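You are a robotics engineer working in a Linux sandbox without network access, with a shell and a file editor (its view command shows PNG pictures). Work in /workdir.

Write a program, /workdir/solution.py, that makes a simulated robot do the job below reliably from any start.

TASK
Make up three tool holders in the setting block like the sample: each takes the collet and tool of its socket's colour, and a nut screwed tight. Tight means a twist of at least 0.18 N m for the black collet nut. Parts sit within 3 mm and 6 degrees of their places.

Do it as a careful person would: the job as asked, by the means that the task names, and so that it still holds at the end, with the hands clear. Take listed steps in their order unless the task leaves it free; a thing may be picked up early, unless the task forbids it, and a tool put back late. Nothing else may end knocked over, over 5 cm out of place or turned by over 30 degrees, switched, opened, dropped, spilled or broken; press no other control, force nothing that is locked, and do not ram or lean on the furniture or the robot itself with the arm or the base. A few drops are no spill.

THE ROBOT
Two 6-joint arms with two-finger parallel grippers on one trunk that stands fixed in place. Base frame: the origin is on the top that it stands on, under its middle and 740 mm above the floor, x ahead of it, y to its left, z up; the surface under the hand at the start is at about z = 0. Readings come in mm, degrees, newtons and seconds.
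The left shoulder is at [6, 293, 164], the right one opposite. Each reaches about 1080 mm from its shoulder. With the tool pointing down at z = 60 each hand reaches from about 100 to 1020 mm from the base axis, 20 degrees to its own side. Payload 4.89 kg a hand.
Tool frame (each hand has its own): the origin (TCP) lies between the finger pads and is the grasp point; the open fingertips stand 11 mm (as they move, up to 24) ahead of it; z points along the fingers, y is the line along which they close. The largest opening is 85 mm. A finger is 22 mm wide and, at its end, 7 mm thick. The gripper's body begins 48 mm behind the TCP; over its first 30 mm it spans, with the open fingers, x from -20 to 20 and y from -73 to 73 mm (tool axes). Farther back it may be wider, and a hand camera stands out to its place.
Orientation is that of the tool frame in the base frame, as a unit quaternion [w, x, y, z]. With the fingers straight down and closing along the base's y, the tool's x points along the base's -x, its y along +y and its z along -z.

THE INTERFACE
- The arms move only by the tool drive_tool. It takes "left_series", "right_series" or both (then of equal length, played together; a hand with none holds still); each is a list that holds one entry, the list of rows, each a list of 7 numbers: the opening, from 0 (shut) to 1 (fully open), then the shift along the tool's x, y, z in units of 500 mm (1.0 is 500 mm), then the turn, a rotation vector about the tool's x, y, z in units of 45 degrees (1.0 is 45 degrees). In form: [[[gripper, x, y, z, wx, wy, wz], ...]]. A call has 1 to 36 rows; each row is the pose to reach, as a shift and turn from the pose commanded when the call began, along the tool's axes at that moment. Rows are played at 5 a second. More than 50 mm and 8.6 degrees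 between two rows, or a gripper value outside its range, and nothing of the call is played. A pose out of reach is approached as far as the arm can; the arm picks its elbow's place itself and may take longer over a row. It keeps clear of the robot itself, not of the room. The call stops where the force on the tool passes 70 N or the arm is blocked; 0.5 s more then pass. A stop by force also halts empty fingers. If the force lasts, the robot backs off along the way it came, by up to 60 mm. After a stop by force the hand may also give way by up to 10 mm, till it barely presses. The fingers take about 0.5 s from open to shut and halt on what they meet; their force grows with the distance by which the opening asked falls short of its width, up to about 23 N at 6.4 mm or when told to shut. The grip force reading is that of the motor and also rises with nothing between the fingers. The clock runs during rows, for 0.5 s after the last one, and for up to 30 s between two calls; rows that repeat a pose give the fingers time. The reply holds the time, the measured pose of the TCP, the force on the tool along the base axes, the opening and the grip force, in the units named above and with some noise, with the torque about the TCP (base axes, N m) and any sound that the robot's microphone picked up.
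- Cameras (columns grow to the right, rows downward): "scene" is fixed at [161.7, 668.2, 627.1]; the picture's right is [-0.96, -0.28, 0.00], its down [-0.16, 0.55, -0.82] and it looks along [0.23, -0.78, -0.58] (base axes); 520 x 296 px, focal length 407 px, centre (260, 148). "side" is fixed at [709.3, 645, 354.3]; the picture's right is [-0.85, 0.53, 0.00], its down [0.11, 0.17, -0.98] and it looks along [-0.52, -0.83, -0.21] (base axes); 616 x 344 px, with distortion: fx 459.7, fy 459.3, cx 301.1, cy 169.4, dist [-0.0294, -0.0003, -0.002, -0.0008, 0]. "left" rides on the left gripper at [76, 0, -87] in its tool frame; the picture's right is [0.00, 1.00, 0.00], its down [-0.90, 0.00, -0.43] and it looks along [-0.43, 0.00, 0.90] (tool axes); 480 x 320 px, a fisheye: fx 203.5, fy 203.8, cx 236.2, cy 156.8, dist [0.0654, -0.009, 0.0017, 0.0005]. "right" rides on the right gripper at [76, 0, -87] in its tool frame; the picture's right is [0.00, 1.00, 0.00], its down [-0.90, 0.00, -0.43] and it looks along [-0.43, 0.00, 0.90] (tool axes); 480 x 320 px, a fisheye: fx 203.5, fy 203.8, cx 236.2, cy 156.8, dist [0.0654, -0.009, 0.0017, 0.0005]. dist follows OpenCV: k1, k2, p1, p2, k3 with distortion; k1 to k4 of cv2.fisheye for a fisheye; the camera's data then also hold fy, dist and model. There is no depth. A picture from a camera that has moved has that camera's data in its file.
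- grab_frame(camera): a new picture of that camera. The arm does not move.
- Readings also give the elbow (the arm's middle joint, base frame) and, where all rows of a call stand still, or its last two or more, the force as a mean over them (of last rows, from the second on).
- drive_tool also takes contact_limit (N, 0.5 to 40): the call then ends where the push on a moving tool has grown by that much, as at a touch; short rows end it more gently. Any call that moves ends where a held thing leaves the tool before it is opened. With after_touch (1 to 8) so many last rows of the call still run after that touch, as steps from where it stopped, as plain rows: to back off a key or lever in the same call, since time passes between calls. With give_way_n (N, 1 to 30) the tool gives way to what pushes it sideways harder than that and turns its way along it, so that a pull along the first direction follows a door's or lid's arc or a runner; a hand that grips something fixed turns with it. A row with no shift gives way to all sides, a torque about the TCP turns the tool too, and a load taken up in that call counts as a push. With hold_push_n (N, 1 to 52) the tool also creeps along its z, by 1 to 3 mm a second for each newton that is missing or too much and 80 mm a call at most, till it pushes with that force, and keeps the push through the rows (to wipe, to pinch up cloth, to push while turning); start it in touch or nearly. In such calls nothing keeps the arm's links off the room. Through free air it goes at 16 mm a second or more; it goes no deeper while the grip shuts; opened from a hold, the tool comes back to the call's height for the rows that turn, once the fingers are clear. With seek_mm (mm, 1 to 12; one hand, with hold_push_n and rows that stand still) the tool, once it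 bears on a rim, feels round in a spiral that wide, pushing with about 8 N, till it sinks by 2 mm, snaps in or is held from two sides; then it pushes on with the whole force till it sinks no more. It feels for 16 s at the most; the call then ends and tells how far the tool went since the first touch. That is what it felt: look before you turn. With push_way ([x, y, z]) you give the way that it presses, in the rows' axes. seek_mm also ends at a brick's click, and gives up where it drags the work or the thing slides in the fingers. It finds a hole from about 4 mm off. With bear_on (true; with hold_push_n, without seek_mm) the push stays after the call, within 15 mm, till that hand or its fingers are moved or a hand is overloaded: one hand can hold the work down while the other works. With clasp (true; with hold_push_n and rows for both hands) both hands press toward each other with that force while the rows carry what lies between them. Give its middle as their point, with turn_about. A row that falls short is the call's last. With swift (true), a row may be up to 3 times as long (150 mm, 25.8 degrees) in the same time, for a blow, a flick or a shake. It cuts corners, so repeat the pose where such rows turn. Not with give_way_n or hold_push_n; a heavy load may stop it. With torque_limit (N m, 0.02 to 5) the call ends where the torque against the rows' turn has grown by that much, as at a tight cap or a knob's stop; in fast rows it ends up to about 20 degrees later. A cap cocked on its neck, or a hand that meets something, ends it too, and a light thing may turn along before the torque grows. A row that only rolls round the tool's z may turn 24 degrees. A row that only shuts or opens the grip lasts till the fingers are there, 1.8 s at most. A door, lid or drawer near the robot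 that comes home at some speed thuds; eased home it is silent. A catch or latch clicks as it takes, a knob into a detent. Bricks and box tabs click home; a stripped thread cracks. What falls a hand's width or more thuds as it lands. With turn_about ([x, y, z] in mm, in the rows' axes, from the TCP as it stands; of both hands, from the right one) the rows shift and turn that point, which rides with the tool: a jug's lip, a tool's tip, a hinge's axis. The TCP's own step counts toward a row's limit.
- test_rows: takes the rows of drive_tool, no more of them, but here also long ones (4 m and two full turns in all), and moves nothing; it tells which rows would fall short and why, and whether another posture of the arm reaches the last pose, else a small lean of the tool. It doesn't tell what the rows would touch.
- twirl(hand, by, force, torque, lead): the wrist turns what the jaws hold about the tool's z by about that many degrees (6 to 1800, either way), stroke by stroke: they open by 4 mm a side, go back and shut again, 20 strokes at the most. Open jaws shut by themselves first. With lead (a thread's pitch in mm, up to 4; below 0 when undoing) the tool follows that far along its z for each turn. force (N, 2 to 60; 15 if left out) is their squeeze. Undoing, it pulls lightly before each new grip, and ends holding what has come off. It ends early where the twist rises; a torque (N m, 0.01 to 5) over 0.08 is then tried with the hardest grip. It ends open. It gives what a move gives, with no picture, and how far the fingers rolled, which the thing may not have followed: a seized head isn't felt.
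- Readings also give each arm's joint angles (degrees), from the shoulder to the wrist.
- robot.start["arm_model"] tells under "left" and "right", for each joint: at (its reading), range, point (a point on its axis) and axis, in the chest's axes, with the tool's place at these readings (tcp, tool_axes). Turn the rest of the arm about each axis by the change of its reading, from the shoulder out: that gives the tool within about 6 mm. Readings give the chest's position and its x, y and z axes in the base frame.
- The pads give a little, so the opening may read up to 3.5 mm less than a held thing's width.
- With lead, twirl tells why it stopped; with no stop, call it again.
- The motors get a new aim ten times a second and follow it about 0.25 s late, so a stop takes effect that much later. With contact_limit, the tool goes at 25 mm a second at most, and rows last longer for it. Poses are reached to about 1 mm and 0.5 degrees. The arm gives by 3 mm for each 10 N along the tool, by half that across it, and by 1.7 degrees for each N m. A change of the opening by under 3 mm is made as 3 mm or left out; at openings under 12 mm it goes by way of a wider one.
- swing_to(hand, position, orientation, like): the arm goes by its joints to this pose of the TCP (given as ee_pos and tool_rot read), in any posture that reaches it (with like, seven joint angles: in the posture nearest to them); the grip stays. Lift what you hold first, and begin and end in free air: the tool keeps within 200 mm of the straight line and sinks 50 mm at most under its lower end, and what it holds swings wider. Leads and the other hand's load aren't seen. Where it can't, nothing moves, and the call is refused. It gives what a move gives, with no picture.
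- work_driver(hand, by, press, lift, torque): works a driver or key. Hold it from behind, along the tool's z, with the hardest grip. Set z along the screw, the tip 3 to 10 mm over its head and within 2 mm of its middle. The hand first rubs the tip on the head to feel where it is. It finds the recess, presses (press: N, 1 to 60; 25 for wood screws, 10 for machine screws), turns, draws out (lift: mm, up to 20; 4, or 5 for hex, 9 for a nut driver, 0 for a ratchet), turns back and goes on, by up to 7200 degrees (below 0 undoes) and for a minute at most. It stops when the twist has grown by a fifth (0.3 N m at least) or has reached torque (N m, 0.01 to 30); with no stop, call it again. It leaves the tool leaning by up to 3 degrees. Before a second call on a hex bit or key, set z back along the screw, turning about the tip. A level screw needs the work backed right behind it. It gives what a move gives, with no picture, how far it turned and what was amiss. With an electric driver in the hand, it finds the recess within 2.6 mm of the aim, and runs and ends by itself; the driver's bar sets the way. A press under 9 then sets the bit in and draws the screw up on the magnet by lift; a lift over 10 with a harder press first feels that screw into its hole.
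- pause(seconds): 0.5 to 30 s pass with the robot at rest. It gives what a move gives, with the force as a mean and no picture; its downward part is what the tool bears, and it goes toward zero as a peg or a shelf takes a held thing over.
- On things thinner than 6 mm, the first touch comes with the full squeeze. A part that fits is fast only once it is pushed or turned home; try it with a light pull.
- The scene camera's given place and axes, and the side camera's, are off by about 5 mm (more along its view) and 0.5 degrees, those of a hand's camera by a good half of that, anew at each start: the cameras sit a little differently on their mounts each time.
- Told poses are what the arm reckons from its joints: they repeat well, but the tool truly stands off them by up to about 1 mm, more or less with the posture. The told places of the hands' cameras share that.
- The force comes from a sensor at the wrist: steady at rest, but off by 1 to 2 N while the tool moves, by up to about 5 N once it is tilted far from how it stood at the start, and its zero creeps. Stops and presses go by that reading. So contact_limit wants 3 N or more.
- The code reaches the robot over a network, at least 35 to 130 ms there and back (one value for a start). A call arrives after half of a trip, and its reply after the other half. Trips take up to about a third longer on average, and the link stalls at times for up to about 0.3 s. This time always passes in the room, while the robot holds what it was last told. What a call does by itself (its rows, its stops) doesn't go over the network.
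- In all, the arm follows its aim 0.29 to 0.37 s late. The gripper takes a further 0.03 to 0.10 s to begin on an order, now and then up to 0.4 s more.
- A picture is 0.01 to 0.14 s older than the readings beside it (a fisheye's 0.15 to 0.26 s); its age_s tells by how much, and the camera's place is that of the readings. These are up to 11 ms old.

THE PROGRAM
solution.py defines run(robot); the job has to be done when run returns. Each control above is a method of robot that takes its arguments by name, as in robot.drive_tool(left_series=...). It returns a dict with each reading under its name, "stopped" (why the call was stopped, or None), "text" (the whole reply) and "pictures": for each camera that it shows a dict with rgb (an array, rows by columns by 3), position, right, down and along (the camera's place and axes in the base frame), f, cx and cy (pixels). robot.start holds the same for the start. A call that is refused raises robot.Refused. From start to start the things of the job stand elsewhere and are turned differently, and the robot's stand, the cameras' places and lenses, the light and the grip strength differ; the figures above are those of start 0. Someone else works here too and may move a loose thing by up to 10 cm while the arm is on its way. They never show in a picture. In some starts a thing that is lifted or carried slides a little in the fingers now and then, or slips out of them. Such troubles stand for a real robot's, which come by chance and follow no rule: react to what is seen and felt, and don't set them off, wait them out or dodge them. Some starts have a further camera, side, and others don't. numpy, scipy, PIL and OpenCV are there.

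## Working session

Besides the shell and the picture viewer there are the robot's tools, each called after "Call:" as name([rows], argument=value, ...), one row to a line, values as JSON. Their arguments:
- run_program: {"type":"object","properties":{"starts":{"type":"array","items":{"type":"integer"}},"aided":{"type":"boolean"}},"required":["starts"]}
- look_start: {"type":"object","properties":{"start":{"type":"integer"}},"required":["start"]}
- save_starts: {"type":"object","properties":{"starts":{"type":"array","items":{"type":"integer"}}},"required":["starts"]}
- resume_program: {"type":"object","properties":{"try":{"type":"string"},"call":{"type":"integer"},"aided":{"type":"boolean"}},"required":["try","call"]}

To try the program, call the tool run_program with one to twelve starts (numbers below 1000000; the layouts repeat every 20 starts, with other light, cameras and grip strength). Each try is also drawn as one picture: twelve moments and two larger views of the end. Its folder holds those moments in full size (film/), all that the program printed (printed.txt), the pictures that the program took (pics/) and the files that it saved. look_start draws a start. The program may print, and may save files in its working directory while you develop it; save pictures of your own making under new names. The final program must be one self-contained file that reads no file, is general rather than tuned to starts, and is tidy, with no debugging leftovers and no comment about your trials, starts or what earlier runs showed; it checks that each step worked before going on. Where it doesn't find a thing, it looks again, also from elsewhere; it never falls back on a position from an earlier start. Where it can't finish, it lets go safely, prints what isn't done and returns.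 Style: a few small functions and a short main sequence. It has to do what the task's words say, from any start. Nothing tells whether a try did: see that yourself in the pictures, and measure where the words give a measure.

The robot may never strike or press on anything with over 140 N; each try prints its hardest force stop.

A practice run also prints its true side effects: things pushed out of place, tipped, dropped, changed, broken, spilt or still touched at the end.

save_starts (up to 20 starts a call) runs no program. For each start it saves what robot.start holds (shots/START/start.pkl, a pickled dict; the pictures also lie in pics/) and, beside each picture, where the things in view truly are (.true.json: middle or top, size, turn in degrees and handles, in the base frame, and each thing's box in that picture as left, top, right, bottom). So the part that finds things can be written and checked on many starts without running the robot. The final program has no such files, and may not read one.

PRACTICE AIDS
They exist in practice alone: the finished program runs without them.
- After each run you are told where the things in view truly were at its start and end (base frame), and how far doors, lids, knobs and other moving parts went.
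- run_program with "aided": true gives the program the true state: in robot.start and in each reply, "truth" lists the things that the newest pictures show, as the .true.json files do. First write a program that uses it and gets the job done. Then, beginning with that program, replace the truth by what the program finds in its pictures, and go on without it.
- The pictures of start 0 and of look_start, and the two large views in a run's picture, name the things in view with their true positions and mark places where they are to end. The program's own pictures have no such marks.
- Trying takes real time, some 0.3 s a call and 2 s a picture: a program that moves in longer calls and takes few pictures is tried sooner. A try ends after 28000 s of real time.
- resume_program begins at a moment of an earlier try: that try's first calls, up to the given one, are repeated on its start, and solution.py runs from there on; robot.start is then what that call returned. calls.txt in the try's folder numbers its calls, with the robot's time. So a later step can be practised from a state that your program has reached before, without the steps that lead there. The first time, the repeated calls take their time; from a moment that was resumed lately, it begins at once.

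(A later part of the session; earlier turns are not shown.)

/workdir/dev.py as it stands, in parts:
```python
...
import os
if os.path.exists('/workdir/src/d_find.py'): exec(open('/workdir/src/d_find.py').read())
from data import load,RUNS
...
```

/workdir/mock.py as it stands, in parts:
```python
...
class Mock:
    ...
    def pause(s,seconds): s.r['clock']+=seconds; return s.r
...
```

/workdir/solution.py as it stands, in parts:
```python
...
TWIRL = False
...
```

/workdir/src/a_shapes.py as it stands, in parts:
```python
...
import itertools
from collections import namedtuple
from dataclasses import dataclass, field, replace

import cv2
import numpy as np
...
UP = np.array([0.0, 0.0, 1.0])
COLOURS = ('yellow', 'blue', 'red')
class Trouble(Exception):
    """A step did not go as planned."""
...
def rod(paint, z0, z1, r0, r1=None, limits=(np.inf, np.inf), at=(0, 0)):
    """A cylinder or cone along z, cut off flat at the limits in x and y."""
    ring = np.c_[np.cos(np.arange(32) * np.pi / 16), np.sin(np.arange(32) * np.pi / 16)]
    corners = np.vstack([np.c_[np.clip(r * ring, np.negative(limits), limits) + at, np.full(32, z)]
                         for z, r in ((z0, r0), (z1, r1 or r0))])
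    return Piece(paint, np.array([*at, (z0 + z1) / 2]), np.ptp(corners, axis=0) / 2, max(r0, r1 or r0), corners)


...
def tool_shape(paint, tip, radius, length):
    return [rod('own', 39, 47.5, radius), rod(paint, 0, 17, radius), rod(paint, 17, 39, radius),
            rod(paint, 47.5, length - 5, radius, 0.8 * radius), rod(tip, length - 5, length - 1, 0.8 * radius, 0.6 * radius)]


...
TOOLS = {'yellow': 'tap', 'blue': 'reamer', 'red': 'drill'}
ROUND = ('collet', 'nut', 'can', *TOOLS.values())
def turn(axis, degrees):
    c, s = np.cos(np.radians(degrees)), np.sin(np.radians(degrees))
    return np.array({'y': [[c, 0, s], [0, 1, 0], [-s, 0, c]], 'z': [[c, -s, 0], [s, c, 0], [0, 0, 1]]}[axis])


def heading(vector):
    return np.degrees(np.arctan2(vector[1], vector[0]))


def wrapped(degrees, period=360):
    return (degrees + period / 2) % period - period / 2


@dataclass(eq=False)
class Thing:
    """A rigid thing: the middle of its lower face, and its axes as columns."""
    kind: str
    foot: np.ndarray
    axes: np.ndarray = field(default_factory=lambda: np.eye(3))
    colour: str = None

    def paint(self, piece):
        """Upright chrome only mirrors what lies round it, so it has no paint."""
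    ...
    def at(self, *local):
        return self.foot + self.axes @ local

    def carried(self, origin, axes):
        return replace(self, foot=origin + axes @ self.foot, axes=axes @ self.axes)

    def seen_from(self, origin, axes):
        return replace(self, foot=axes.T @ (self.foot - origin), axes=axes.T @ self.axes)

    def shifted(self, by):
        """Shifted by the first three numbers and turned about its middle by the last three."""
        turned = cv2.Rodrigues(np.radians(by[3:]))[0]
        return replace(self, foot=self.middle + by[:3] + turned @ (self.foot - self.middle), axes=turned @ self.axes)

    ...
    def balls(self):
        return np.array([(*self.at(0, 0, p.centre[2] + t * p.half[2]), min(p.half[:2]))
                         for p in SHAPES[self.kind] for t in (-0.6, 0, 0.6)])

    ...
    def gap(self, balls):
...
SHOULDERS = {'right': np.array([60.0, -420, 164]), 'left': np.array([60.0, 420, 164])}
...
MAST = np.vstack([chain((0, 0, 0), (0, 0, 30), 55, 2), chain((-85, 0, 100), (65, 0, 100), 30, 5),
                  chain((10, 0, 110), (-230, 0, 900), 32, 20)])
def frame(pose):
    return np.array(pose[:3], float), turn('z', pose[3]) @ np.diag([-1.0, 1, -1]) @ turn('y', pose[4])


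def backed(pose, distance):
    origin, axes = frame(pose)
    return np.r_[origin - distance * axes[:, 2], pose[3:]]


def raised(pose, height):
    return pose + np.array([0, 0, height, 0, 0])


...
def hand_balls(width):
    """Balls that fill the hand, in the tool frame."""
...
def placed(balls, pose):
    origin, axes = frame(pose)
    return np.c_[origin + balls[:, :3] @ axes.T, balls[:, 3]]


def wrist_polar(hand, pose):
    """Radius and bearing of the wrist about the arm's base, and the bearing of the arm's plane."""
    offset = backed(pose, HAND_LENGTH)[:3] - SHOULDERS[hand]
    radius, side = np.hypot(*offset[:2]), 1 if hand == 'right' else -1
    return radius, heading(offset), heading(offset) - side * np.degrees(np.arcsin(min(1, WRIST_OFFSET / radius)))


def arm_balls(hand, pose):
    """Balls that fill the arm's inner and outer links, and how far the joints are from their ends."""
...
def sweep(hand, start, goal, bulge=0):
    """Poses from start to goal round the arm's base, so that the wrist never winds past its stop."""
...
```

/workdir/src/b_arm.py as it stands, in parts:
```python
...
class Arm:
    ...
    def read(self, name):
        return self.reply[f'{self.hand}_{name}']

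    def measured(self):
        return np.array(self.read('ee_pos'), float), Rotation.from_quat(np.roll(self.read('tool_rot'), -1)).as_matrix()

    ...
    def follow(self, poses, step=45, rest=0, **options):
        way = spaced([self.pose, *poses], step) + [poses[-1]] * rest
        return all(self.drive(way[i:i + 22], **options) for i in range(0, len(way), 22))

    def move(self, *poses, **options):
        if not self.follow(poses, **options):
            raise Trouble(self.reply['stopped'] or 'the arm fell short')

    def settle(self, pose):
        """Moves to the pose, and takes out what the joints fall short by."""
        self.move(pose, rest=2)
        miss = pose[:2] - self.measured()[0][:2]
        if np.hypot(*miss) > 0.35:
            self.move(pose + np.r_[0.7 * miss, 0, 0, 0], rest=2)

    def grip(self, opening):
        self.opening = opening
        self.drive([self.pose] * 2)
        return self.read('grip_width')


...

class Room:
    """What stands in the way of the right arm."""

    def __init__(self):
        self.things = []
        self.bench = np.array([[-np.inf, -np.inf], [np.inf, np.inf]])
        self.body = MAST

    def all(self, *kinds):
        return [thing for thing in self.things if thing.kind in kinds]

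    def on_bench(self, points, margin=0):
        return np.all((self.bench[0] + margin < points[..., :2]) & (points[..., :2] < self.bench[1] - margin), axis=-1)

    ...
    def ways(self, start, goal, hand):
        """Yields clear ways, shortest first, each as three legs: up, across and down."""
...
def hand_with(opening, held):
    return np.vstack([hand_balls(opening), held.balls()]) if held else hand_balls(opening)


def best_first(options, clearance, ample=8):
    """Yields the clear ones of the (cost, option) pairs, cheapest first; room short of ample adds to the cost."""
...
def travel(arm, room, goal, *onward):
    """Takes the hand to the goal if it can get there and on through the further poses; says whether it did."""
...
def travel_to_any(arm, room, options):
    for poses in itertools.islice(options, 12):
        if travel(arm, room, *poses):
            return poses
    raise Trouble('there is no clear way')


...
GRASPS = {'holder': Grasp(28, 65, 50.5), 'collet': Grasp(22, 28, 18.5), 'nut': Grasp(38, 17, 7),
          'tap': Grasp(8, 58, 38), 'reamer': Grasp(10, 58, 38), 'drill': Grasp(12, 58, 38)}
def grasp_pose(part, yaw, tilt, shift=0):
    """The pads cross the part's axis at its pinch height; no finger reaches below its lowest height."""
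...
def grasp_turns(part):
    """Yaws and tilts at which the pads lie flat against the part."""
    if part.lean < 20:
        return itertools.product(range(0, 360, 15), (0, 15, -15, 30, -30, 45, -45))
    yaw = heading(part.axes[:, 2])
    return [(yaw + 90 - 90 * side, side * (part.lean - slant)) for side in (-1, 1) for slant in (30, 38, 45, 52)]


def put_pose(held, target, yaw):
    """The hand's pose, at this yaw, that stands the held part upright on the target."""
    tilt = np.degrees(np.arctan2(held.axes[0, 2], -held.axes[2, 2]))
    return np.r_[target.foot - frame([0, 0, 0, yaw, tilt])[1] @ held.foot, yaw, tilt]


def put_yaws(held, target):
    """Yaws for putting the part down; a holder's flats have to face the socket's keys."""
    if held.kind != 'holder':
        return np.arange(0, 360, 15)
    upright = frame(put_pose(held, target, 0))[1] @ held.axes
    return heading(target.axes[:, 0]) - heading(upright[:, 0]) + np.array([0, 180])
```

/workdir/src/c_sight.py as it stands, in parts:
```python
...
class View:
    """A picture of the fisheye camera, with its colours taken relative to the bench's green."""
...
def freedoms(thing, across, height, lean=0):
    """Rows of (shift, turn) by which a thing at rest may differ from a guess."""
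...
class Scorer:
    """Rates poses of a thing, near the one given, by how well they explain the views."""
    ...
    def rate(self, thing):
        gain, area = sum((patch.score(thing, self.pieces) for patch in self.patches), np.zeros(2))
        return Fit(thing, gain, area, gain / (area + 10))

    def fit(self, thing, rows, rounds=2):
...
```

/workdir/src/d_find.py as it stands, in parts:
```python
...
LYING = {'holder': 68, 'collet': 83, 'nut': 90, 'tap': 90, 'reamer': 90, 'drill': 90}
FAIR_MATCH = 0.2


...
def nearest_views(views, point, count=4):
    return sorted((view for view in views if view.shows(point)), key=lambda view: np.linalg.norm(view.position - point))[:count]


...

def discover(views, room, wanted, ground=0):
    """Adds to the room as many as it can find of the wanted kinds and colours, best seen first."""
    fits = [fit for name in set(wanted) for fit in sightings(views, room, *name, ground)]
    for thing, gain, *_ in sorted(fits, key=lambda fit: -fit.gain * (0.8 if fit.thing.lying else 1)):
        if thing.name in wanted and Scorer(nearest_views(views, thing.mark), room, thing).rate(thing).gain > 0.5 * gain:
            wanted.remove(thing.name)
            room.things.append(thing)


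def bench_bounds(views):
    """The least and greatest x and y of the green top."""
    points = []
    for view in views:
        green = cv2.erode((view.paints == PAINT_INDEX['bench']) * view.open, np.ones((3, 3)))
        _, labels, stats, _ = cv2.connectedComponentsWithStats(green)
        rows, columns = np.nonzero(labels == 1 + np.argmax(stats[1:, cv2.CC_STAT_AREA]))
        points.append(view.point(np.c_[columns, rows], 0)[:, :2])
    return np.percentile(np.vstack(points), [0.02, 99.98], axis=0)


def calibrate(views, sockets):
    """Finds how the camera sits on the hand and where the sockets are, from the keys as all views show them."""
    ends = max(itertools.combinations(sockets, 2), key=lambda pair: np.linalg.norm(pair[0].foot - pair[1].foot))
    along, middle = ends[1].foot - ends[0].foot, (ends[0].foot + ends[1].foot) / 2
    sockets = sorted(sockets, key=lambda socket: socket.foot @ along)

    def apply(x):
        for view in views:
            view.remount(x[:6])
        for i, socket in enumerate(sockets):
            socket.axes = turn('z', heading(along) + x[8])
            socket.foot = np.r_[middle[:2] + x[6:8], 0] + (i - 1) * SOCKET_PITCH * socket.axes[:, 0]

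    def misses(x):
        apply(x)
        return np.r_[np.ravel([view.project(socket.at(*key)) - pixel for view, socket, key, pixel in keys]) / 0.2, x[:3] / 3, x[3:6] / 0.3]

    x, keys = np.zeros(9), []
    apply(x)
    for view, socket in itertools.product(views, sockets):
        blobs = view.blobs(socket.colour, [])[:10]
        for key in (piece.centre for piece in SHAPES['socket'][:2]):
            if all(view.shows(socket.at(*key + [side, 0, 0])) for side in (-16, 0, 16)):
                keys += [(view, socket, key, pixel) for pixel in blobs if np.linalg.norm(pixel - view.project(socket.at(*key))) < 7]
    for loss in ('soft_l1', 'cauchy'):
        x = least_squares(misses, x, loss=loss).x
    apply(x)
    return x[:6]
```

```bash
cd /workdir; python - <<'E'
s=open('/workdir/src/b_arm.py').read()
s=s.replace('''        self.things = []
''','''        self.things, self.fitted = [], []
''')
s=s.replace('''    def on_bench(''','''    def loose(self):
        return [part for part in self.all(*GRASPS) if part not in self.fitted]

    def missing(self, names):
        return list((Counter(names) - Counter(thing.name for thing in self.things)).elements())

    def on_bench(''')
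s=s.replace('''    return np.vstack([hand_balls(opening), held.balls()]) if held else hand_balls(opening)
''','''    return np.vstack([hand_balls(opening), held.balls()]) if held else hand_balls(opening)
''')
s=s.replace('''    if part.lean < 20:
        return itertools.product(range(0, 360, 15), (0, 15, -15, 30, -30, 45, -45))
''','''    if not part.lying:
        tilts = (0, -15, -30, -45) if part.kind in TOOLS.values() else range(-45, 46, 15)
        return list(itertools.product(range(0, 360, 15), tilts))
''').replace('''"""Yaws and tilts at which the pads lie flat against the part."""''','''"""Yaws and tilts at which the pads lie flat against the part, and the camera sees a tool from its side."""''')
open('/workdir/src/b_arm.py','w').write(s)
s=open('/workdir/src/a_shapes.py').read()
s=s.replace("from collections import namedtuple","from collections import Counter, namedtuple")
s=s.replace("rod('own', 39, 47.5, radius), rod(paint, 0, 17, radius), rod(paint, 17, 39, radius)","rod('own', 39.5, 48, radius), rod(paint, 0, 17, radius), rod(paint, 17, 39.5, radius)").replace("rod(paint, 47.5,","rod(paint, 48,")
open('/workdir/src/a_shapes.py','w').write(s)
s=open('/workdir/src/d_find.py').read()
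s=s.replace('''def discover(views, room, wanted, ground=0):
    """Adds to the room as many as it can find of the wanted kinds and colours, best seen first."""
    fits = [fit for name in set(wanted) for''','''def discover(views, room, names, ground=0):
    """Adds to the room those of the named things that it lacks and the views show, best seen first."""
    fits = [fit for name in dict.fromkeys(room.missing(names)) for''').replace("thing.name in wanted and","thing.name in room.missing(names) and").replace("            wanted.remove(thing.name)\n","")
s=s.replace('''def bench_bounds''','''def take_stock(views, room):
    """Forgets the loose parts that the views do not bear out, and finds the missing ones, also on top of things."""
    for part in room.loose():
        if Scorer(nearest_views(views, part.mark), room, part).rate(part).match < -0.2:
            room.things.remove(part)
    for ground in (0, 20, 41):
        discover(views, room, PARTS, ground)


def refit(views, room, part):
    """Corrects the part's pose from close views; gives the match and by how much its ends have shifted."""
    scorer = Scorer(views, room, part, 15)
    turns = [part] if part.kind in ROUND else [part.shifted(np.r_[0, 0, 0, spin * part.axes[:, 2]]) for spin in range(-80, 91, 10)]
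    guess = max(map(scorer.rate, turns), key=lambda fit: fit.gain).thing
    if not part.lying and part.foot[2] < 6.5:
        guess = replace(guess, foot=np.r_[guess.foot[:2], 4 * any(stand.gap(part.balls()) < -3 for stand in room.all('stand'))])
    found = scorer.fit(guess, freedoms(guess, 6, 3 * (guess.lying or guess.foot[2] > 4), 6 * guess.lying))
    shift = max(np.linalg.norm(found.thing.at(0, 0, z) - part.at(0, 0, z)) for z in (0, part.length))
    if found.match > FAIR_MATCH:
        part.foot, part.axes = found.thing.foot, found.thing.axes
    return found.match, shift


def bench_bounds''')
s=s.replace("FAIR_MATCH = 0.2\n","""FIXTURES = [('socket', colour) for colour in COLOURS] + [(kind, None) for kind in ('stand', 'rack', 'sample', 'can')]
PARTS = [name for colour in COLOURS for name in (('holder', None), ('collet', colour), (TOOLS[colour], colour), ('nut', None))]
FAIR_MATCH = 0.15
""")
s=s.replace("def calibrate(views, sockets):","def calibrate(views, sockets):")
open('/workdir/src/d_find.py','w').write(s)
E
cat > src/e_job.py <<'E'


# ---------------------------------------------------------------- looking

SURVEY = [(400, -100, 320, 0, 0), (500, -400, 320, 0, 0), (340, -400, 300, 0, 20), (230, -200, 300, 30, 20),
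          (230, 160, 320, 0, 0), (480, 190, 300, 0, 0)]
WIDER_SURVEY = [(300, -560, 260, -30, 15), (620, -480, 260, 0, 0), (640, -150, 260, 0, 0), (600, 150, 260, 20, 0),
                (420, 380, 260, 40, 0), (220, 330, 260, 40, 20), (200, 40, 260, 30, 30), (260, -220, 240, 60, 30)]
CAMERA = np.array([76.0, 0, -87])


class Eye:
    """The camera on the right hand."""

    def __init__(self, arm, room):
        self.arm, self.room, self.mount = arm, room, np.zeros(6)

    def look(self):
        arm = self.arm
        arm.reply = arm.robot.pause(seconds=0.5)
        links = np.vstack([*arm_balls('right', arm.pose)[:2], self.room.body]) + [0, 0, 0, 12]
        hand = placed(hand_balls(arm.read('grip_width')), arm.pose)
        return View(arm.robot.grab_frame(camera='right')['pictures']['right'], np.vstack([hand, links]), self.mount)

    def look_from(self, places):
        """A view from each place that the hand can get to; a place is a list of poses to choose from."""
        self.arm.opening = 85
        return [self.look() for poses in places if any(travel(self.arm, self.room, np.array(pose, float)) for pose in poses)]

    def survey(self, poses):
        return self.look_from([pose] for pose in poses)

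    def look_round(self, point, distance):
        """Slanting views of the point from three sides."""
        def poses(yaw):
            for swerve, farther in itertools.product((0, -30, 30), (0, 60)):
                axes = frame([0, 0, 0, yaw + swerve, 0])[1]
                pose = np.r_[point - axes @ (CAMERA + (distance + farther) * np.array([-0.47, 0, 0.88])), yaw + swerve, 0]
                if self.room.clearance(pose, hand_balls(85)) > 12:
                    yield pose

        outward = heading(point - SHOULDERS['right']) - 20
        return self.look_from(poses(outward + side) for side in (110, 0, -110))


def find_fixtures(eye, room):
    """Finds the bench, the block and what else stands about, and the camera's mount; gives the views taken."""
    views = []
    for poses in (SURVEY, WIDER_SURVEY):
        views += eye.survey(poses)
        room.bench = bench_bounds(views)
        discover(views, room, FIXTURES)
        if len(room.all('socket')) == 3:
            break
    else:
        raise Trouble('the setting block is not to be seen')
    for kind, distance in (('stand', 220), ('socket', 260)):
        if room.all(kind):
            views += eye.look_round(np.mean([thing.foot for thing in room.all(kind)], axis=0) + 45 * UP, distance)
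    eye.mount, room.things = calibrate(views, room.all('socket'))
    discover(views, room, FIXTURES)
    return views


def find_parts(eye, room, views):
    """Takes stock from the views, and looks farther for as long as parts are missing."""
    take_stock(views, room)
    for poses in (SURVEY, WIDER_SURVEY):
        if room.missing(PARTS):
            views = views + eye.survey(poses)
            take_stock(views, room)


# ---------------------------------------------------------------- handling parts

# Height of a fitted part's foot, and how far above that it is let go of and carried in.
Seat = namedtuple('Seat', 'height release approach')
SEATS = {'holder': Seat(8, 1, 64), 'collet': Seat(60, 6, 44), 'nut': Seat(78, 0, 86),
         'tap': Seat(60, 1, 66), 'reamer': Seat(60, 1, 66), 'drill': Seat(60, 1, 66)}
HOVER, NEAR, LIFT = 115, 55, 60
TURN_NUDGES = [(0, 0, spin) for spin in (0, 4, -4, 8, -8, 12, -12, 17, -17)]
SHIFT_NUDGES = [(0, 0, 0), (1.6, 0, 0), (-1.6, 0, 0), (0, 1.8, 0), (0, -1.8, 0), (3.2, 0, 0), (-3.2, 0, 0), (5, 0, 0), (-5, 0, 0)]
TWIST = 0.32


def turn_cost(arm, pose):
    return abs(wrapped(pose[3] - wrist_polar('right', pose)[2]) - wrapped(arm.pose[3] - wrist_polar('right', arm.pose)[2])) / 200


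def put_options(arm, room, held, target):
    """Yields the clear ways to put the held part in its place, each as the poses of approach and release."""
    seat, hand = SEATS[held.kind], hand_balls(GRASPS[held.kind].width + 12)
    poses = [put_pose(held, target, yaw) for yaw in put_yaws(held, target)]
    return best_first([(turn_cost(arm, pose), (raised(pose, seat.approach), raised(pose, seat.release))) for pose in poses],
                      lambda poses: min(room.clearance(pose, hand) for pose in poses))


def can_deliver(arm, room, part, pose, target):
    held, others = part.seen_from(*frame(pose)), replace(room, things=[thing for thing in room.things if thing is not part])
    return any(next(others.ways(raised(pose, LIFT), above, hand_with(GRASPS[part.kind].width, held)), None)
               for above, _ in itertools.islice(put_options(arm, others, held, target), 2))


def hover_over(arm, room, part, target, variety):
    """Takes the open hand over the part for the best clear grasp; gives that grasp as a function of the part."""
    def clearance(option):
        pose, hand = option[0](part), hand_balls(option[1])
        spare = room.clearance(pose, hand, [part])
        return spare if spare < 0 else min(spare, *(room.clearance(p, hand, [part]) for p in (backed(pose, HOVER), raised(pose, LIFT))))

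    options, chance = [], np.random.default_rng(variety)
    for (i, (yaw, tilt)), shift, play in itertools.product(enumerate(grasp_turns(part)), (0, -5, 5), (18, 8)):
        grasp = partial(lambda i, shift, part: grasp_pose(part, *grasp_turns(part)[i], shift), i, shift)
        cost = 0.1 * abs(tilt - 45 * part.lying) + 0.4 * abs(shift) + 0.2 * (18 - play) + turn_cost(arm, grasp_pose(part, yaw, tilt))
        options.append((cost + variety * chance.random(), (grasp, GRASPS[part.kind].width + play)))
    for grasp, arm.opening in itertools.islice(best_first(options, clearance), 40):
        pose = grasp(part)
        if can_deliver(arm, room, part, pose, target) and travel(arm, room, backed(pose, HOVER), pose, raised(pose, LIFT)):
            return grasp
    raise Trouble(f'there is no clear grasp of the {part.kind}')


def confirm(views, room, part):
    match, shift = refit(views, room, part)
    if match < FAIR_MATCH:
        room.things.remove(part)
        raise Trouble(f'the {part.kind} is not where it was')
    return shift


def pick(eye, part, target, variety):
    arm, room = eye.arm, eye.room
    for _ in range(3):
        grasp = hover_over(arm, room, part, target, variety)
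        view = eye.look()
        if confirm([view], room, part) < 4:
            break
    arm.move(backed(grasp(part), NEAR))
    confirm([view, eye.look()], room, part)
    room.things.remove(part)
    arm.move(grasp(part), step=5, contact_limit=8)
    if abs(arm.grip(0) - GRASPS[part.kind].width) > 3:
        raise Trouble(f'the fingers missed the {part.kind}')
    arm.held = part.seen_from(*arm.measured())
    arm.held.foot[1] = 0
    arm.move(raised(arm.pose, LIFT), step=20)


def slide_in_fingers(eye):
    """How far the held part has slid down, as the camera sees it."""
    part = eye.arm.held.carried(*eye.arm.measured())
    scorer = Scorer([eye.look()], eye.room, part, 30)
    eye.arm.check_hold()
    return max(range(30), key=lambda drop: scorer.rate(replace(part, foot=part.foot - drop * UP)).gain)


def insert(arm, target, slide):
    """Lowers the held part into its place; where it catches, tries again a little to the side or turned."""
    seat, yaw = SEATS[target.kind], min(put_yaws(arm.held, target), key=lambda yaw: abs(wrapped(yaw - arm.pose[3])))
    for *shift, spin in TURN_NUDGES if target.kind == 'holder' else SHIFT_NUDGES:
        pose = put_pose(arm.held, target, yaw + spin) + np.r_[turn('z', yaw)[:2, :2] @ shift, seat.release, 0, 0]
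        arm.settle(raised(pose, arm.pose[2] - pose[2]))
        if arm.follow([raised(arm.pose, pose[2] - arm.pose[2])], step=3, contact_limit=5):
            return
        arm.check_hold()
        if arm.pose[2] - pose[2] + seat.release < slide + 3:
            return
        arm.move(raised(arm.pose, 5))
    if target.kind != 'holder':
        raise Trouble(f'the {target.kind} does not go in')


def let_go(arm, rise):
    arm.held = None
    arm.grip(min(85, arm.read('grip_width') + 12))
    arm.move(raised(arm.pose, rise))


def is_seated(views, room, target, tolerance):
    found = Scorer(views, room, target).fit(target, freedoms(target, 0, 6))
    return found.match > 0.05 and abs(found.thing.foot[2] - target.foot[2]) < tolerance


def put(eye, target):
    arm, room = eye.arm, eye.room
    travel_to_any(arm, room, put_options(arm, room, arm.held, target))
    insert(arm, target, slide_in_fingers(eye))
    let_go(arm, 70)
    tolerance = 3.5 if target.kind == 'holder' else 7
    if not is_seated([eye.look()], room, target, tolerance) and not is_seated(eye.look_round(target.mark, 220), room, target, tolerance):
        raise Trouble(f'the {target.kind} is not seated')
    room.things.append(target)
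    room.fitted.append(target)


def set_down(arm, room):
    """Stands the held part on a free spot of the bench."""
    hand, spots = hand_with(85, arm.held), np.mgrid[150:600:50, -500:300:50, 2:3].reshape(3, -1).T
    poses = [put_pose(arm.held, Thing(arm.held.kind, spot), yaw) for spot in spots for yaw in range(0, 360, 90)]
    options = [(np.linalg.norm(pose[:2] - arm.pose[:2]) / 20, (raised(pose, LIFT), pose)) for pose in poses]
    _, pose = travel_to_any(arm, room, best_first(options, lambda poses: room.clearance(raised(poses[1], 25), hand), 25))
    arm.follow([raised(pose, -4)], step=4, contact_limit=5)
    let_go(arm, LIFT)


def recover(eye, last_seen):
    """Frees the hand, then finds the parts anew."""
    arm, room = eye.arm, eye.room
    if arm.held and arm.read('grip_width') > 3:
        arm.follow([raised(arm.pose, LIFT)])
        set_down(arm, room)
    elif arm.held or room.clearance(arm.pose, hand_balls(85)) < 20:
        let_go(arm, LIFT)
    find_parts(eye, room, eye.look_round(np.r_[last_seen[:2], 20], 260))


def fit_part(eye, target):
    """Fetches a part of the target's kind and colour and seats it; after a mishap it looks round and tries again."""
    arm, room = eye.arm, eye.room
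    for attempt in range(7):
        parts = [part for part in room.loose() if part.name == target.name]
        try:
            if not parts:
                raise Trouble(f'no {target.kind} is to be seen')
            pick(eye, min(parts, key=lambda part: np.linalg.norm(part.foot - target.foot) + 300 * part.lying), target, attempt)
            return put(eye, target)
        except Trouble as trouble:
            print(f'Trying again: {trouble}')
            recover(eye, arm.pose)
    raise Trouble(f'the {target.kind} could not be fitted')


def tighten(eye, nut):
    arm, room = eye.arm, eye.room
    arm.opening = 52
    pose = np.r_[nut.at(0, 0, 31), 0, 0]
    travel_to_any(arm, room, [(raised(pose, 85), pose)])
    arm.move(pose, step=5, contact_limit=8)
    arm.settle(pose)
    arm.reply = arm.robot.twirl(hand='right', by=1500, force=15, lead=1.5, torque=TWIST)
    arm.aim = arm.measured()
    arm.move(raised(arm.pose, 85))
    eye.look()


# ---------------------------------------------------------------- the job

PARKED = np.array([-105.0, 870, 350, 110, 0])


def park_left_arm(robot):
    arm = Arm(robot, 'left')
    arm.move(*sweep('left', arm.pose, PARKED))
    return np.vstack(arm_balls('left', PARKED)[:2])


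def plan(sockets):
    """The places to fill, in order; holders and collets go in first, while no tool stands in the hand's way."""
    def place(kind, socket):
        return Thing(kind, socket.at(0, 0, SEATS[kind].height), socket.axes, None if kind in ('holder', 'nut') else socket.colour)

    sockets = sorted(sockets, key=lambda socket: COLOURS.index(socket.colour))
    return ([place(kind, socket) for kind in ('holder', 'collet') for socket in sockets]
            + [place(kind, socket) for socket in sockets for kind in (TOOLS[socket.colour], 'nut')])


def run(robot):
    arm, room = Arm(robot, 'right'), Room()
    eye = Eye(arm, room)
    try:
        room.body = np.vstack([MAST, park_left_arm(robot)])
        find_parts(eye, room, find_fixtures(eye, room))
        for target in plan(room.all('socket')):
            fit_part(eye, target)
            if target.kind == 'nut':
                tighten(eye, target)
        print('All three tool holders are made up and tight.')
    except (Trouble, robot.Refused) as trouble:
        print(f'Not done: {trouble}')
E
python - <<'E'
s=open('/workdir/src/b_arm.py').read()
a=s.index("class Room:"); b=s.index("    def all(self")
s=s[:a]+'''@dataclass
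class Room:
    """What stands in the way of the right arm: things, the walls round the bench, and the robot itself."""
    things: list = field(default_factory=list)
    fitted: list = field(default_factory=list)
    bench: np.ndarray = field(default_factory=lambda: np.array([[-np.inf] * 2, [np.inf] * 2]))
    body: np.ndarray = field(default_factory=MAST.copy)

'''+s[b:]
s=s.replace('''    def grip(self, opening):''','''    def check_hold(self):
        if self.read('grip_width') < GRASPS[self.held.kind].width - 3:
            raise Trouble(f'the {self.held.kind} has slipped out')

    def grip(self, opening):''')
open('/workdir/src/b_arm.py','w').write(s)
s=open('/workdir/src/a_shapes.py').read()
s=s.replace("from dataclasses import dataclass, field, replace\n","from dataclasses import dataclass, field, replace\nfrom functools import partial\n")
open('/workdir/src/a_shapes.py','w').write(s)
s=open('/workdir/src/d_find.py').read()
s=s.replace("    return x[:6]\n","    return x[:6], sockets + [Thing('tab', sockets[1].at(side, 0, 0), sockets[1].axes) for side in (-117, 117)]\n")
s=s.replace('"""Finds how the camera sits on the hand and where the sockets are, from the keys as all views show them."""','"""Gives how the camera sits on the hand, and the block as a list of things, from its keys in all views."""')
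open('/workdir/src/d_find.py','w').write(s)
E
cat > src/z_dev.py <<'E'


# ================================================================ development only
import pickle, sys, time, traceback
SHOTS, OPT = [], dict(twirl=True, kinds=None, drop=None)
#OPT
def log(*a): print(*[x.round(1) if isinstance(x, np.ndarray) else round(float(x), 2) if isinstance(x, (float, np.floating)) else x for x in a])
def desc(t): return '%s%s %s lean %.0f hd %.0f' % (t.kind, '/' + t.colour if t.colour else '', t.foot.round(1), t.lean, heading(t.axes[:, 2 if t.lying else 0]))
def hook(owner, name):
    def deco(f):
        old = getattr(owner, name) if owner else globals()[name]
        new = lambda *a, **k: f(old, *a, **k)
        setattr(owner, name, new) if owner else globals().__setitem__(name, new)
    return deco
@hook(Eye, 'look')
def _(old, self):
    v = old(self); fr = sys._getframe(2)
    SHOTS.append(dict(v.picture, tag=fr.f_code.co_name, truth=LAST.get('truth'), pose=self.arm.measured(), width=self.arm.read('grip_width'), clock=self.arm.reply['clock'], mount=self.mount,
                      room=[(t.kind, t.foot.copy(), t.axes.copy(), t.colour) for t in self.room.things], bench=self.room.bench, fitted=len(self.room.fitted),
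                      held=self.arm.held and (self.arm.held.kind, self.arm.held.foot.copy(), self.arm.held.axes.copy(), self.arm.held.colour)))
    return v
@hook(None, 'refit')
def _(old, views, room, part):
    r = old(views, room, part); log('   refit #%d' % (len(SHOTS) - 1), desc(part), 'match', r[0], 'shift', r[1]); return r
@hook(None, 'hover_over')
def _(old, arm, room, part, *a):
    t = time.time(); g = old(arm, room, part, *a); log('PICK', desc(part), g(part), 'open', arm.opening, 't', arm.reply['clock'], 'real %.0f' % (time.time() - t)); return g
@hook(None, 'take_stock')
def _(old, views, room):
    before = list(room.things); t = time.time(); old(views, room)
    log('STOCK #%d' % (len(SHOTS) - 1), len(views), 'views, real %.0f' % (time.time() - t), 'gone', [desc(t) for t in before if t not in room.things], 'missing', room.missing(PARTS))
    for t in room.things:
        if t not in before: log('     new', desc(t), Scorer(nearest_views(views, t.mark), room, t).rate(t).match)
@hook(None, 'find_fixtures')
def _(old, eye, room):
    v = old(eye, room); log('FIX', len(v), eye.mount, room.bench.ravel(), [desc(t) for t in room.things]); return v
@hook(None, 'insert')
def _(old, arm, target, slide):
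    log('   insert #%d' % (len(SHOTS) - 1), arm.pose, 'slide', slide); return old(arm, target, slide)
@hook(None, 'is_seated')
def _(old, views, room, target, tol):
    f = Scorer(views, room, target).fit(target, freedoms(target, 0, 6)); r = old(views, room, target, tol)
    log('   seated #%d' % (len(SHOTS) - 1), r if r else 'NOT', 'dz', f.thing.foot[2] - target.foot[2], 'match', f.match); return r
@hook(Arm, 'drive')
def _(old, self, poses, **k):
    ok = old(self, poses, **k)
    if not ok: log('   STOP', self.reply['stopped'], 'at', self.pose, 'aim', poses[-1], 'F', np.array(self.read('wrist_force')), 'w', self.read('grip_width'), 't', self.reply['clock'])
    return ok
@hook(None, 'tighten')
def _(old, eye, nut):
    if OPT['twirl']: old(eye, nut)
@hook(None, 'plan')
def _(old, sockets):
    return [t for t in old(sockets) if not OPT['kinds'] or t.kind in OPT['kinds']]
LAST = {}
class Spy:
    def __init__(self, robot): self.robot = robot
    def __getattr__(self, name): return getattr(self.robot, name)
    def grab_frame(self, **k):
        r = self.robot.grab_frame(**k); LAST['truth'] = r.get('truth'); return r
    def twirl(self, **k):
        r = self.robot.twirl(**k); log('   TWIRL', r['stopped'], '||', ' | '.join(l for l in r['text'].split('\n') if not l.startswith(('left', 'chest', 'right_j', 'right_elb')))[:900], '|| keys', [k for k in r if not k.startswith(('left', 'right'))]); return r
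@hook(None, 'run')
def _(old, robot):
    t = time.time()
    out, sys.stdout = sys.stdout, open('log.txt', 'w', buffering=1)
    try: old(Spy(robot))
    except Exception: print('CRASH', traceback.format_exc())
    finally:
        pickle.dump(SHOTS, open('shots.pkl', 'wb'))
        sys.stdout = out
        print(''.join(l[:110].rstrip() + '\n' for l in open('log.txt') if l.startswith(('Trying', 'Not', 'All', 'CRASH'))), 'real %.0f' % (time.time() - t))
E
cat > build.sh <<'E'
#!/bin/bash
# ./build.sh final | ./build.sh "OPT.update(...)"
cd /workdir/src
if [ "$1" = final ]; then cat a_shapes.py b_arm.py c_sight.py d_find.py e_job.py > ../solution.py
else cat a_shapes.py b_arm.py c_sight.py d_find.py e_job.py > ../solution.py; python -c "
import sys; open('../solution.py','a').write(open('z_dev.py').read().replace('#OPT',sys.argv[1]))" "$1"; fi
python -m py_compile ../solution.py && wc -l ../solution.py
E
chmod +x build.sh; ./build.sh "OPT.update(twirl=True)"; python -m pyflakes solution.py 2>/dev/null | head
```

```text
1081 ../solution.py
```

Call:
run_program(starts=[203,200], aided=true)

```text
start 203: the program ran to its end; ended at 537 s after 437 calls; force stops 0; side effects: none; picture: runs/016_start203/film.png
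truly, at the start (base frame, mm): tool holder middle [442.0, 190.0, 37.0], turned 129.0 degrees; red collet middle [254.0, -222.0, 17.0], turned -53.0 degrees; red-banded drill middle [303.0, -425.0, 48.0], turned -76.0 degrees; tool holder middle [526.0, 9.0, 37.0], turned 145.0 degrees; blue collet middle [398.0, -229.0, 17.0], turned 178.0 degrees; blue-banded reamer middle [315.0, -474.0, 45.0], turned -76.0 degrees; tool holder middle [410.0, -146.0, 37.0], turned -122.0 degrees; yellow collet middle [392.0, -306.0, 17.0], turned -48.0 degrees; yellow-banded tap middle [290.0, -377.0, 42.0], turned -76.0 degrees; black collet nut middle [446.0, -31.0, 12.0], turned 167.0 degrees; black collet nut middle [486.0, -229.0, 12.0], turned 180.0 degrees; black collet nut middle [502.0, 84.0, 12.0], turned -76.0 degrees; lid middle [660.0, 370.0, 153.0], turned -90.0 degrees; finished sample chuck middle [570.0, -130.0, 82.0], turned -90.0 degrees; penetrating oil can middle [660.0, 370.0, 81.0], turned -90.0 degrees; holder rack middle [330.0, 140.0, 20.0], turned -90.0 degrees
truly, at the end (base frame, mm): tool holder middle [299.0, -130.0, 52.0], turned 64.0 degrees; red collet middle [254.0, -222.0, 17.0], turned -53.0 degrees; red-banded drill middle [303.0, -425.0, 48.0], turned -76.0 degrees; tool holder middle [425.0, -106.0, 18.0], turned 172.0 degrees; blue collet middle [402.0, -233.0, 17.0], turned 140.0 degrees; blue-banded reamer middle [315.0, -474.0, 45.0], turned -76.0 degrees; tool holder middle [300.0, -202.0, 45.0], turned -90.0 degrees; yellow collet middle [392.0, -306.0, 17.0], turned -48.0 degrees; yellow-banded tap middle [290.0, -377.0, 42.0], turned -76.0 degrees; black collet nut middle [446.0, -31.0, 12.0], turned 167.0 degrees; black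 collet nut middle [486.0, -229.0, 12.0], turned 180.0 degrees; black collet nut middle [502.0, 84.0, 12.0], turned -76.0 degrees; holder rack middle [330.0, 140.0, 20.0], turned -90.0 degrees; finished sample chuck middle [570.0, -130.0, 82.0], turned -90.0 degrees; lid middle [660.0, 370.0, 153.0], turned -90.0 degrees; penetrating oil can middle [660.0, 370.0, 81.0], turned -90.0 degrees
Trying again: the holder is not seated
Trying again: the holder is not seated
Trying again: stopped in row 4 (right hand): the held thing left the tool; the commanded pose is now the measu
Trying again: there is no clear way
Trying again: stopped in row 4 (right hand): the held thing left the tool; the commanded pose is now the measu
Trying again: there is no clear grasp of the holder
Trying again: there is no clear grasp of the holder
Trying again: there is no clear grasp of the holder
Not done: the holder could not be fitted
 real 799

start 200: the program ran to its end; ended at 741 s after 406 calls; force stops 0; side effects: none; picture: runs/016_start200/film.png
truly, at the start (base frame, mm): tool holder middle [158.0, -120.0, 37.0], turned -144.0 degrees; red collet middle [199.0, -239.0, 17.0], turned -118.0 degrees; red-banded drill middle [254.0, -472.0, 48.0], turned -107.0 degrees; tool holder middle [212.0, 118.0, 37.0], turned 57.0 degrees; blue collet middle [408.0, -137.0, 17.0], turned 36.0 degrees; blue-banded reamer middle [240.0, -520.0, 45.0], turned -107.0 degrees; tool holder middle [424.0, 32.0, 21.0], turned 42.0 degrees; yellow collet middle [257.0, -336.0, 17.0], turned 100.0 degrees; yellow-banded tap middle [269.0, -424.0, 42.0], turned -107.0 degrees; black collet nut middle [412.0, -465.0, 12.0], turned -139.0 degrees; black collet nut middle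 [473.0, -315.0, 12.0], turned 98.0 degrees; black collet nut middle [429.0, -8.0, 12.0], turned -95.0 degrees; finished sample chuck middle [570.0, -180.0, 82.0], turned -90.0 degrees; lid middle [660.0, 320.0, 153.0], turned -90.0 degrees; holder rack middle [372.0, 133.0, 20.0], turned -106.0 degrees; penetrating oil can middle [660.0, 320.0, 81.0], turned -90.0 degrees
truly, at the end (base frame, mm): tool holder middle [300.0, -252.0, 45.0], turned -92.0 degrees; red collet middle [300.0, -108.0, 77.0], turned -104.0 degrees; red-banded drill middle [300.0, -109.0, 104.0], turned -36.0 degrees; tool holder middle [300.0, -180.0, 45.0], turned 88.0 degrees; blue collet middle [300.0, -181.0, 77.0], turned 27.0 degrees; blue-banded reamer middle [300.0, -181.0, 101.0], turned -20.0 degrees; tool holder middle [300.0, -108.0, 45.0], turned 88.0 degrees; yellow collet middle [300.0, -252.0, 77.0], turned 117.0 degrees; yellow-banded tap middle [300.0, -252.0, 98.0], turned -64.0 degrees; black collet nut middle [300.0, -108.0, 86.0], turned -15.0 degrees; black collet nut middle [300.0, -252.0, 86.0], turned 148.0 degrees; black collet nut middle [300.0, -180.0, 86.0], turned -56.0 degrees; holder rack middle [372.0, 133.0, 20.0], turned -106.0 degrees; finished sample chuck middle [570.0, -180.0, 82.0], turned -90.0 degrees; tool stand middle [230.0, -464.0, 11.0], turned -107.0 degrees
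Trying again: there is no clear way
All three tool holders are made up and tight.
 real 1032
```

```bash
cd /workdir; cut -c1-200 runs/016_start203/log.txt | tail -n +3 | grep -v "^     new.*0\.[3-9]" | head -90; echo ======; grep -A3 -B8 "Trying" runs/016_start200/log.txt | cut -c1-200; grep TWIRL runs/016_start200/log.txt | cut -c1-900
```

```text
PICK holder [ 4.109e+02 -1.453e+02  1.000e-01] lean 0 hd 57 [ 410.9 -145.3   74.3  270.     0. ] open 46 t 103.2 real 25
   refit #10 holder [ 411.1 -144.9    0. ] lean 0 hd 59 match 0.8 shift 0.49
   refit #11 holder [ 411.2 -144.9    0. ] lean 0 hd 59 match 0.73 shift 0.11
   insert #12 [ 300.3 -200.8  146.1  -58.7    0. ] slide 0
   STOP stopped in row 22 (right hand): the force on the tool changed by as much as was asked; the commanded pose now lies on the row's line, as far along as the tool got at [ 3.005e+02 -2.004e+02  8.
   STOP stopped in row 4 (right hand): the force on the tool changed by as much as was asked; the commanded pose now lies on the row's line, as far along as the tool got at [ 3.000e+02 -2.006e+02  8.7
   STOP stopped in row 4 (right hand): the force on the tool changed by as much as was asked; the commanded pose now lies on the row's line, as far along as the tool got at [ 3.001e+02 -2.002e+02  8.8
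   STOP stopped in row 4 (right hand): the force on the tool changed by as much as was asked; the commanded pose now lies on the row's line, as far along as the tool got at [ 3.001e+02 -2.008e+02  8.8
   STOP stopped in row 4 (right hand): the force on the tool changed by as much as was asked; the commanded pose now lies on the row's line, as far along as the tool got at [ 3.009e+02 -2.007e+02  8.9
   STOP stopped in row 4 (right hand): the force on the tool changed by as much as was asked; the commanded pose now lies on the row's line, as far along as the tool got at [ 299.3 -200.5   88.2  -46.
   STOP stopped in row 4 (right hand): the force on the tool changed by as much as was asked; the commanded pose now lies on the row's line, as far along as the tool got at [ 3.000e+02 -2.008e+02  8.9
   STOP stopped in row 4 (right hand): the force on the tool changed by as much as was asked; the commanded pose now lies on the row's line, as far along as the tool got at [ 3.001e+02 -2.010e+02  8.9
   STOP stopped in row 4 (right hand): the force on the tool changed by as much as was asked; the commanded pose now lies on the row's line, as far along as the tool got at [ 3.008e+02 -2.009e+02  8.9
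   seated #13 NOT dz 5.13 match 0.37
   seated #16 NOT dz 5.49 match 0.34
Trying again: the holder is not seated
STOCK #18 2 views, real 1 gone [] missing []
PICK holder [526.8   9.8  -0.8] lean 0 hd 146 [526.8   9.8  73.5 270.    0. ] open 46 t 205.6 real 4
   refit #19 holder [526.6   9.9   0. ] lean 0 hd 144 match 0.79 shift 0.83
   refit #20 holder [527.1  10.1   0. ] lean 0 hd 144 match 0.69 shift 0.5
   insert #21 [ 3.004e+02 -2.010e+02  1.455e+02  3.620e+01 -2.000e-01] slide 6
   STOP stopped in row 5 (right hand): the force on the tool changed by as much as was asked; the commanded pose now lies on the row's line, as far along as the tool got at [ 3.004e+02 -2.009e+02  1.3
   STOP stopped in row 4 (right hand): the force on the tool changed by as much as was asked; the commanded pose now lies on the row's line, as far along as the tool got at [ 3.011e+02 -2.003e+02  1.3
   STOP stopped in row 4 (right hand): the force on the tool changed by as much as was asked; the commanded pose now lies on the row's line, as far along as the tool got at [ 2.999e+02 -2.009e+02  1.4
   STOP stopped in row 5 (right hand): the force on the tool changed by as much as was asked; the commanded pose now lies on the row's line, as far along as the tool got at [ 301.3 -201.   137.8   44.
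   STOP stopped in row 6 (right hand): the force on the tool changed by as much as was asked; the commanded pose now lies on the row's line, as far along as the tool got at [ 3.007e+02 -2.009e+02  1.3
   STOP stopped in row 4 (right hand): the force on the tool changed by as much as was asked; the commanded pose now lies on the row's line, as far along as the tool got at [ 300.3 -200.7  133.2   48.
   STOP stopped in row 4 (right hand): the force on the tool changed by as much as was asked; the commanded pose now lies on the row's line, as far along as the tool got at [ 3.007e+02 -2.010e+02  1.3
   STOP stopped in row 4 (right hand): the force on the tool changed by as much as was asked; the commanded pose now lies on the row's line, as far along as the tool got at [ 3.007e+02 -2.004e+02  1.3
   STOP stopped in row 4 (right hand): the force on the tool changed by as much as was asked; the commanded pose now lies on the row's line, as far along as the tool got at [ 3.010e+02 -2.015e+02  1.3
   seated #22 True dz -1.93 match 0.61
PICK holder [442.4 190.4   0.8] lean 0 hd 130 [442.4 190.4  75.   45.    0. ] open 46 t 276.8 real 4
   refit #23 holder [442.4 190.8   0. ] lean 0 hd 132 match 0.82 shift 0.9
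   refit #24 holder [442.5 190.9   0. ] lean 0 hd 129 match 0.76 shift 0.11
   insert #25 [ 3.005e+02 -1.290e+02  1.479e+02  6.400e+00 -1.000e-01] slide 1
   STOP stopped in row 22 (right hand): the force on the tool changed by as much as was asked; the commanded pose now lies on the row's line, as far along as the tool got at [ 3.010e+02 -1.289e+02  8.
   STOP stopped in row 3 (right hand): the force on the tool changed by as much as was asked; the commanded pose now lies on the row's line, as far along as the tool got at [ 3.013e+02 -1.285e+02  8.8
   STOP stopped in row 3 (right hand): the force on the tool changed by as much as was asked; the commanded pose now lies on the row's line, as far along as the tool got at [ 3.005e+02 -1.289e+02  8.9
   STOP stopped in row 4 (right hand): the force on the tool changed by as much as was asked; the commanded pose now lies on the row's line, as far along as the tool got at [ 3.013e+02 -1.290e+02  8.9
   STOP stopped in row 4 (right hand): the force on the tool changed by as much as was asked; the commanded pose now lies on the row's line, as far along as the tool got at [ 3.011e+02 -1.287e+02  8.9
   STOP stopped in row 4 (right hand): the force on the tool changed by as much as was asked; the commanded pose now lies on the row's line, as far along as the tool got at [ 300.7 -129.1   90.5   17.
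   STOP stopped in row 4 (right hand): the force on the tool changed by as much as was asked; the commanded pose now lies on the row's line, as far along as the tool got at [ 3.009e+02 -1.291e+02  9.0
   STOP stopped in row 4 (right hand): the force on the tool changed by as much as was asked; the commanded pose now lies on the row's line, as far along as the tool got at [ 301.3 -128.7   90.4   23.
   STOP stopped in row 4 (right hand): the force on the tool changed by as much as was asked; the commanded pose now lies on the row's line, as far along as the tool got at [ 300.6 -128.3   90.8  -10.
   seated #26 NOT dz 3.54 match 0.52
   seated #29 NOT dz 5.54 match 0.34
Trying again: the holder is not seated
STOCK #31 2 views, real 1 gone ['holder [ 659.1 -351.1    2.8] lean 0 hd 140'] missing []
PICK holder [ 397.4 -211.6    7.7] lean 68 hd 88 [ 399.6 -143.1   42.5   88.2   38. ] open 46 t 384.1 real 4
   refit #32 holder [ 391.3 -215.9   10.1] lean 70 hd 75 match 0.47 shift 10.91
PICK holder [ 391.3 -215.9   10.1] lean 70 hd 75 [ 409.  -148.7   42.9   75.3   39.8] open 46 t 386.8 real 1
   refit #33 holder [ 390.8 -216.1   10.4] lean 71 hd 73 match 0.5 shift 2.24
   refit #34 holder [ 390.4 -217.1    9.4] lean 71 hd 73 match 0.48 shift 1.42
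   STOP stopped in row 4 (right hand): the held thing left the tool; the commanded pose is now the measured one at [ 410.5 -150.4  101.2   73.3   40.6] aim [ 410.5 -149.9  100.8   73.3   40.8] F [-1.5
Trying again: stopped in row 4 (right hand): the held thing left the tool; the commanded pose is now the measured one
STOCK #37 3 views, real 4 gone ['holder [ 676.4 -223.4    8. ] lean 68 hd -33'] missing []
PICK holder [ 375.3 -200.9    5.8] lean 67 hd 79 [ 388.6 -134.1   41.5   78.8   37.3] open 46 t 422.4 real 5
   refit #38 holder [ 375.8 -200.2    4.4] lean 65 hd 79 match 0.54 shift 1.64
   refit #39 holder [ 375.1 -200.2    3.7] lean 65 hd 78 match 0.54 shift 0.99
Trying again: there is no clear way
   STOP stopped in row 17 (right hand): the force on the tool changed by as much as was asked; the commanded pose now lies on the row's line, as far along as the tool got at [ 399.7 -143.4   77.5  -89
STOCK #41 2 views, real 2 gone [] missing []
PICK holder [ 423.6 -152.5    5.3] lean 68 hd 88 [426.4 -85.1  41.2  87.6  30.4] open 46 t 467.1 real 5
   refit #42 holder [ 420.2 -153.1    5.9] lean 68 hd 81 match 0.43 shift 4.37
PICK holder [ 420.2 -153.1    5.9] lean 68 hd 81 [430.1 -86.8  42.6  81.5  29.7] open 46 t 469.6 real 1
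   refit #43 holder [ 419.2 -152.5    4.4] lean 67 hd 80 match 0.42 shift 1.8
   refit #44 holder [ 418.7 -152.3    3.7] lean 66 hd 79 match 0.4 shift 0.93
   STOP stopped in row 4 (right hand): the held thing left the tool; the commanded pose is now the measured one at [430.8 -88.   98.8  79.   27.4] aim [431.1 -87.7 102.8  79.1  27.7] F [-1.1  0.9 -2.3
Trying again: stopped in row 4 (right hand): the held thing left the tool; the commanded pose is now the measured one
STOCK #47 3 views, real 3 gone ['holder [ 740.4 -373.2    1.4] lean 0 hd 133'] missing []
Trying again: there is no clear grasp of the holder
STOCK #49 2 views, real 0 gone [] missing []
Trying again: there is no clear grasp of the holder
STOCK #51 2 views, real 0 gone [] missing []
Trying again: there is no clear grasp of the holder
STOCK #53 2 views, real 0 gone [] missing []
Not done: the holder could not be fitted
======
PICK holder [213.3 117.5   0.3] lean 0 hd 56 [213.3 117.5  74.6  30.    0. ] open 46 t 131.7 real 3
   refit #13 holder [213.6 117.6   0. ] lean 0 hd 56 match 0.85 shift 0.44
   refit #14 holder [213.5 117.8   0. ] lean 0 hd 55 match 0.78 shift 0.23
   insert #15 [ 3.008e+02 -1.802e+02  1.468e+02  6.530e+01 -1.000e-01] slide 0
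   seated #16 True dz -1.14 match 0.34
PICK holder [394.   45.2   6.5] lean 67 hd -25 [449.   19.4  46.6 -25.1  22.4] open 46 t 159.1 real 4
   refit #17 holder [393.4  44.3   6.1] lean 67 hd -22 match 0.46 shift 2.65
   refit #18 holder [393.9  44.6   4.1] lean 66 hd -23 match 0.46 shift 2.06
Trying again: there is no clear way
   STOP stopped in row 17 (right hand): the force on the tool changed by as much as was asked; the commanded pose now lies on the row's line, as far along as the tool got at [ 449.4   34.7   76.2 -270
STOCK #21 3 views, real 4 gone [] missing []
     new holder [ 4.496e+02  5.340e+01 -4.000e-01] lean 0 hd 105 0.7
   TWIRL None || clock: 469.0 | right_ee_pos: [300.1, -251.8, 105.3] | right_tool_rot: [0.0, 0.941, 0.34, 0.002] | right_wrist_force: [0.6, -0.2, -0.2] | right_mean force: [0.35, -0.35, -0.16] | right_moment: [0.03, 0.09, 0.0] | right_grip_width: 56.4 | right_grip_force: 0.0 | fingers rolled: 1040.0 | strokes: 7 || keys ['stopped', 'text', 'clock', 'chest position', 'chest axes', 'fingers rolled', 'strokes', 'truth', 'pictures']
   TWIRL None || clock: 603.3 | right_ee_pos: [300.5, -180.2, 103.7] | right_tool_rot: [0.0, 0.91, 0.415, 0.002] | right_wrist_force: [0.1, -0.9, 0.1] | right_mean force: [0.13, -0.97, -0.15] | right_moment: [0.12, 0.02, -0.01] | right_grip_width: 54.7 | right_grip_force: 0.0 | fingers rolled: 1030.0 | strokes: 7 || keys ['stopped', 'text', 'clock', 'chest position', 'chest axes', 'fingers rolled', 'strokes', 'truth', 'pictures']
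   TWIRL None || clock: 739.2 | right_ee_pos: [300.1, -107.9, 104.7] | right_tool_rot: [0.003, 0.867, 0.498, 0.002] | right_wrist_force: [0.3, -1.1, -0.5] | right_mean force: [0.47, -0.9, -0.6] | right_moment: [0.14, 0.04, -0.02] | right_grip_width: 54.7 | right_grip_force: 0.0 | fingers rolled: 1020.0 | strokes: 7 || keys ['stopped', 'text', 'clock', 'chest position', 'chest axes', 'fingers rolled', 'strokes', 'truth', 'pictures']
```

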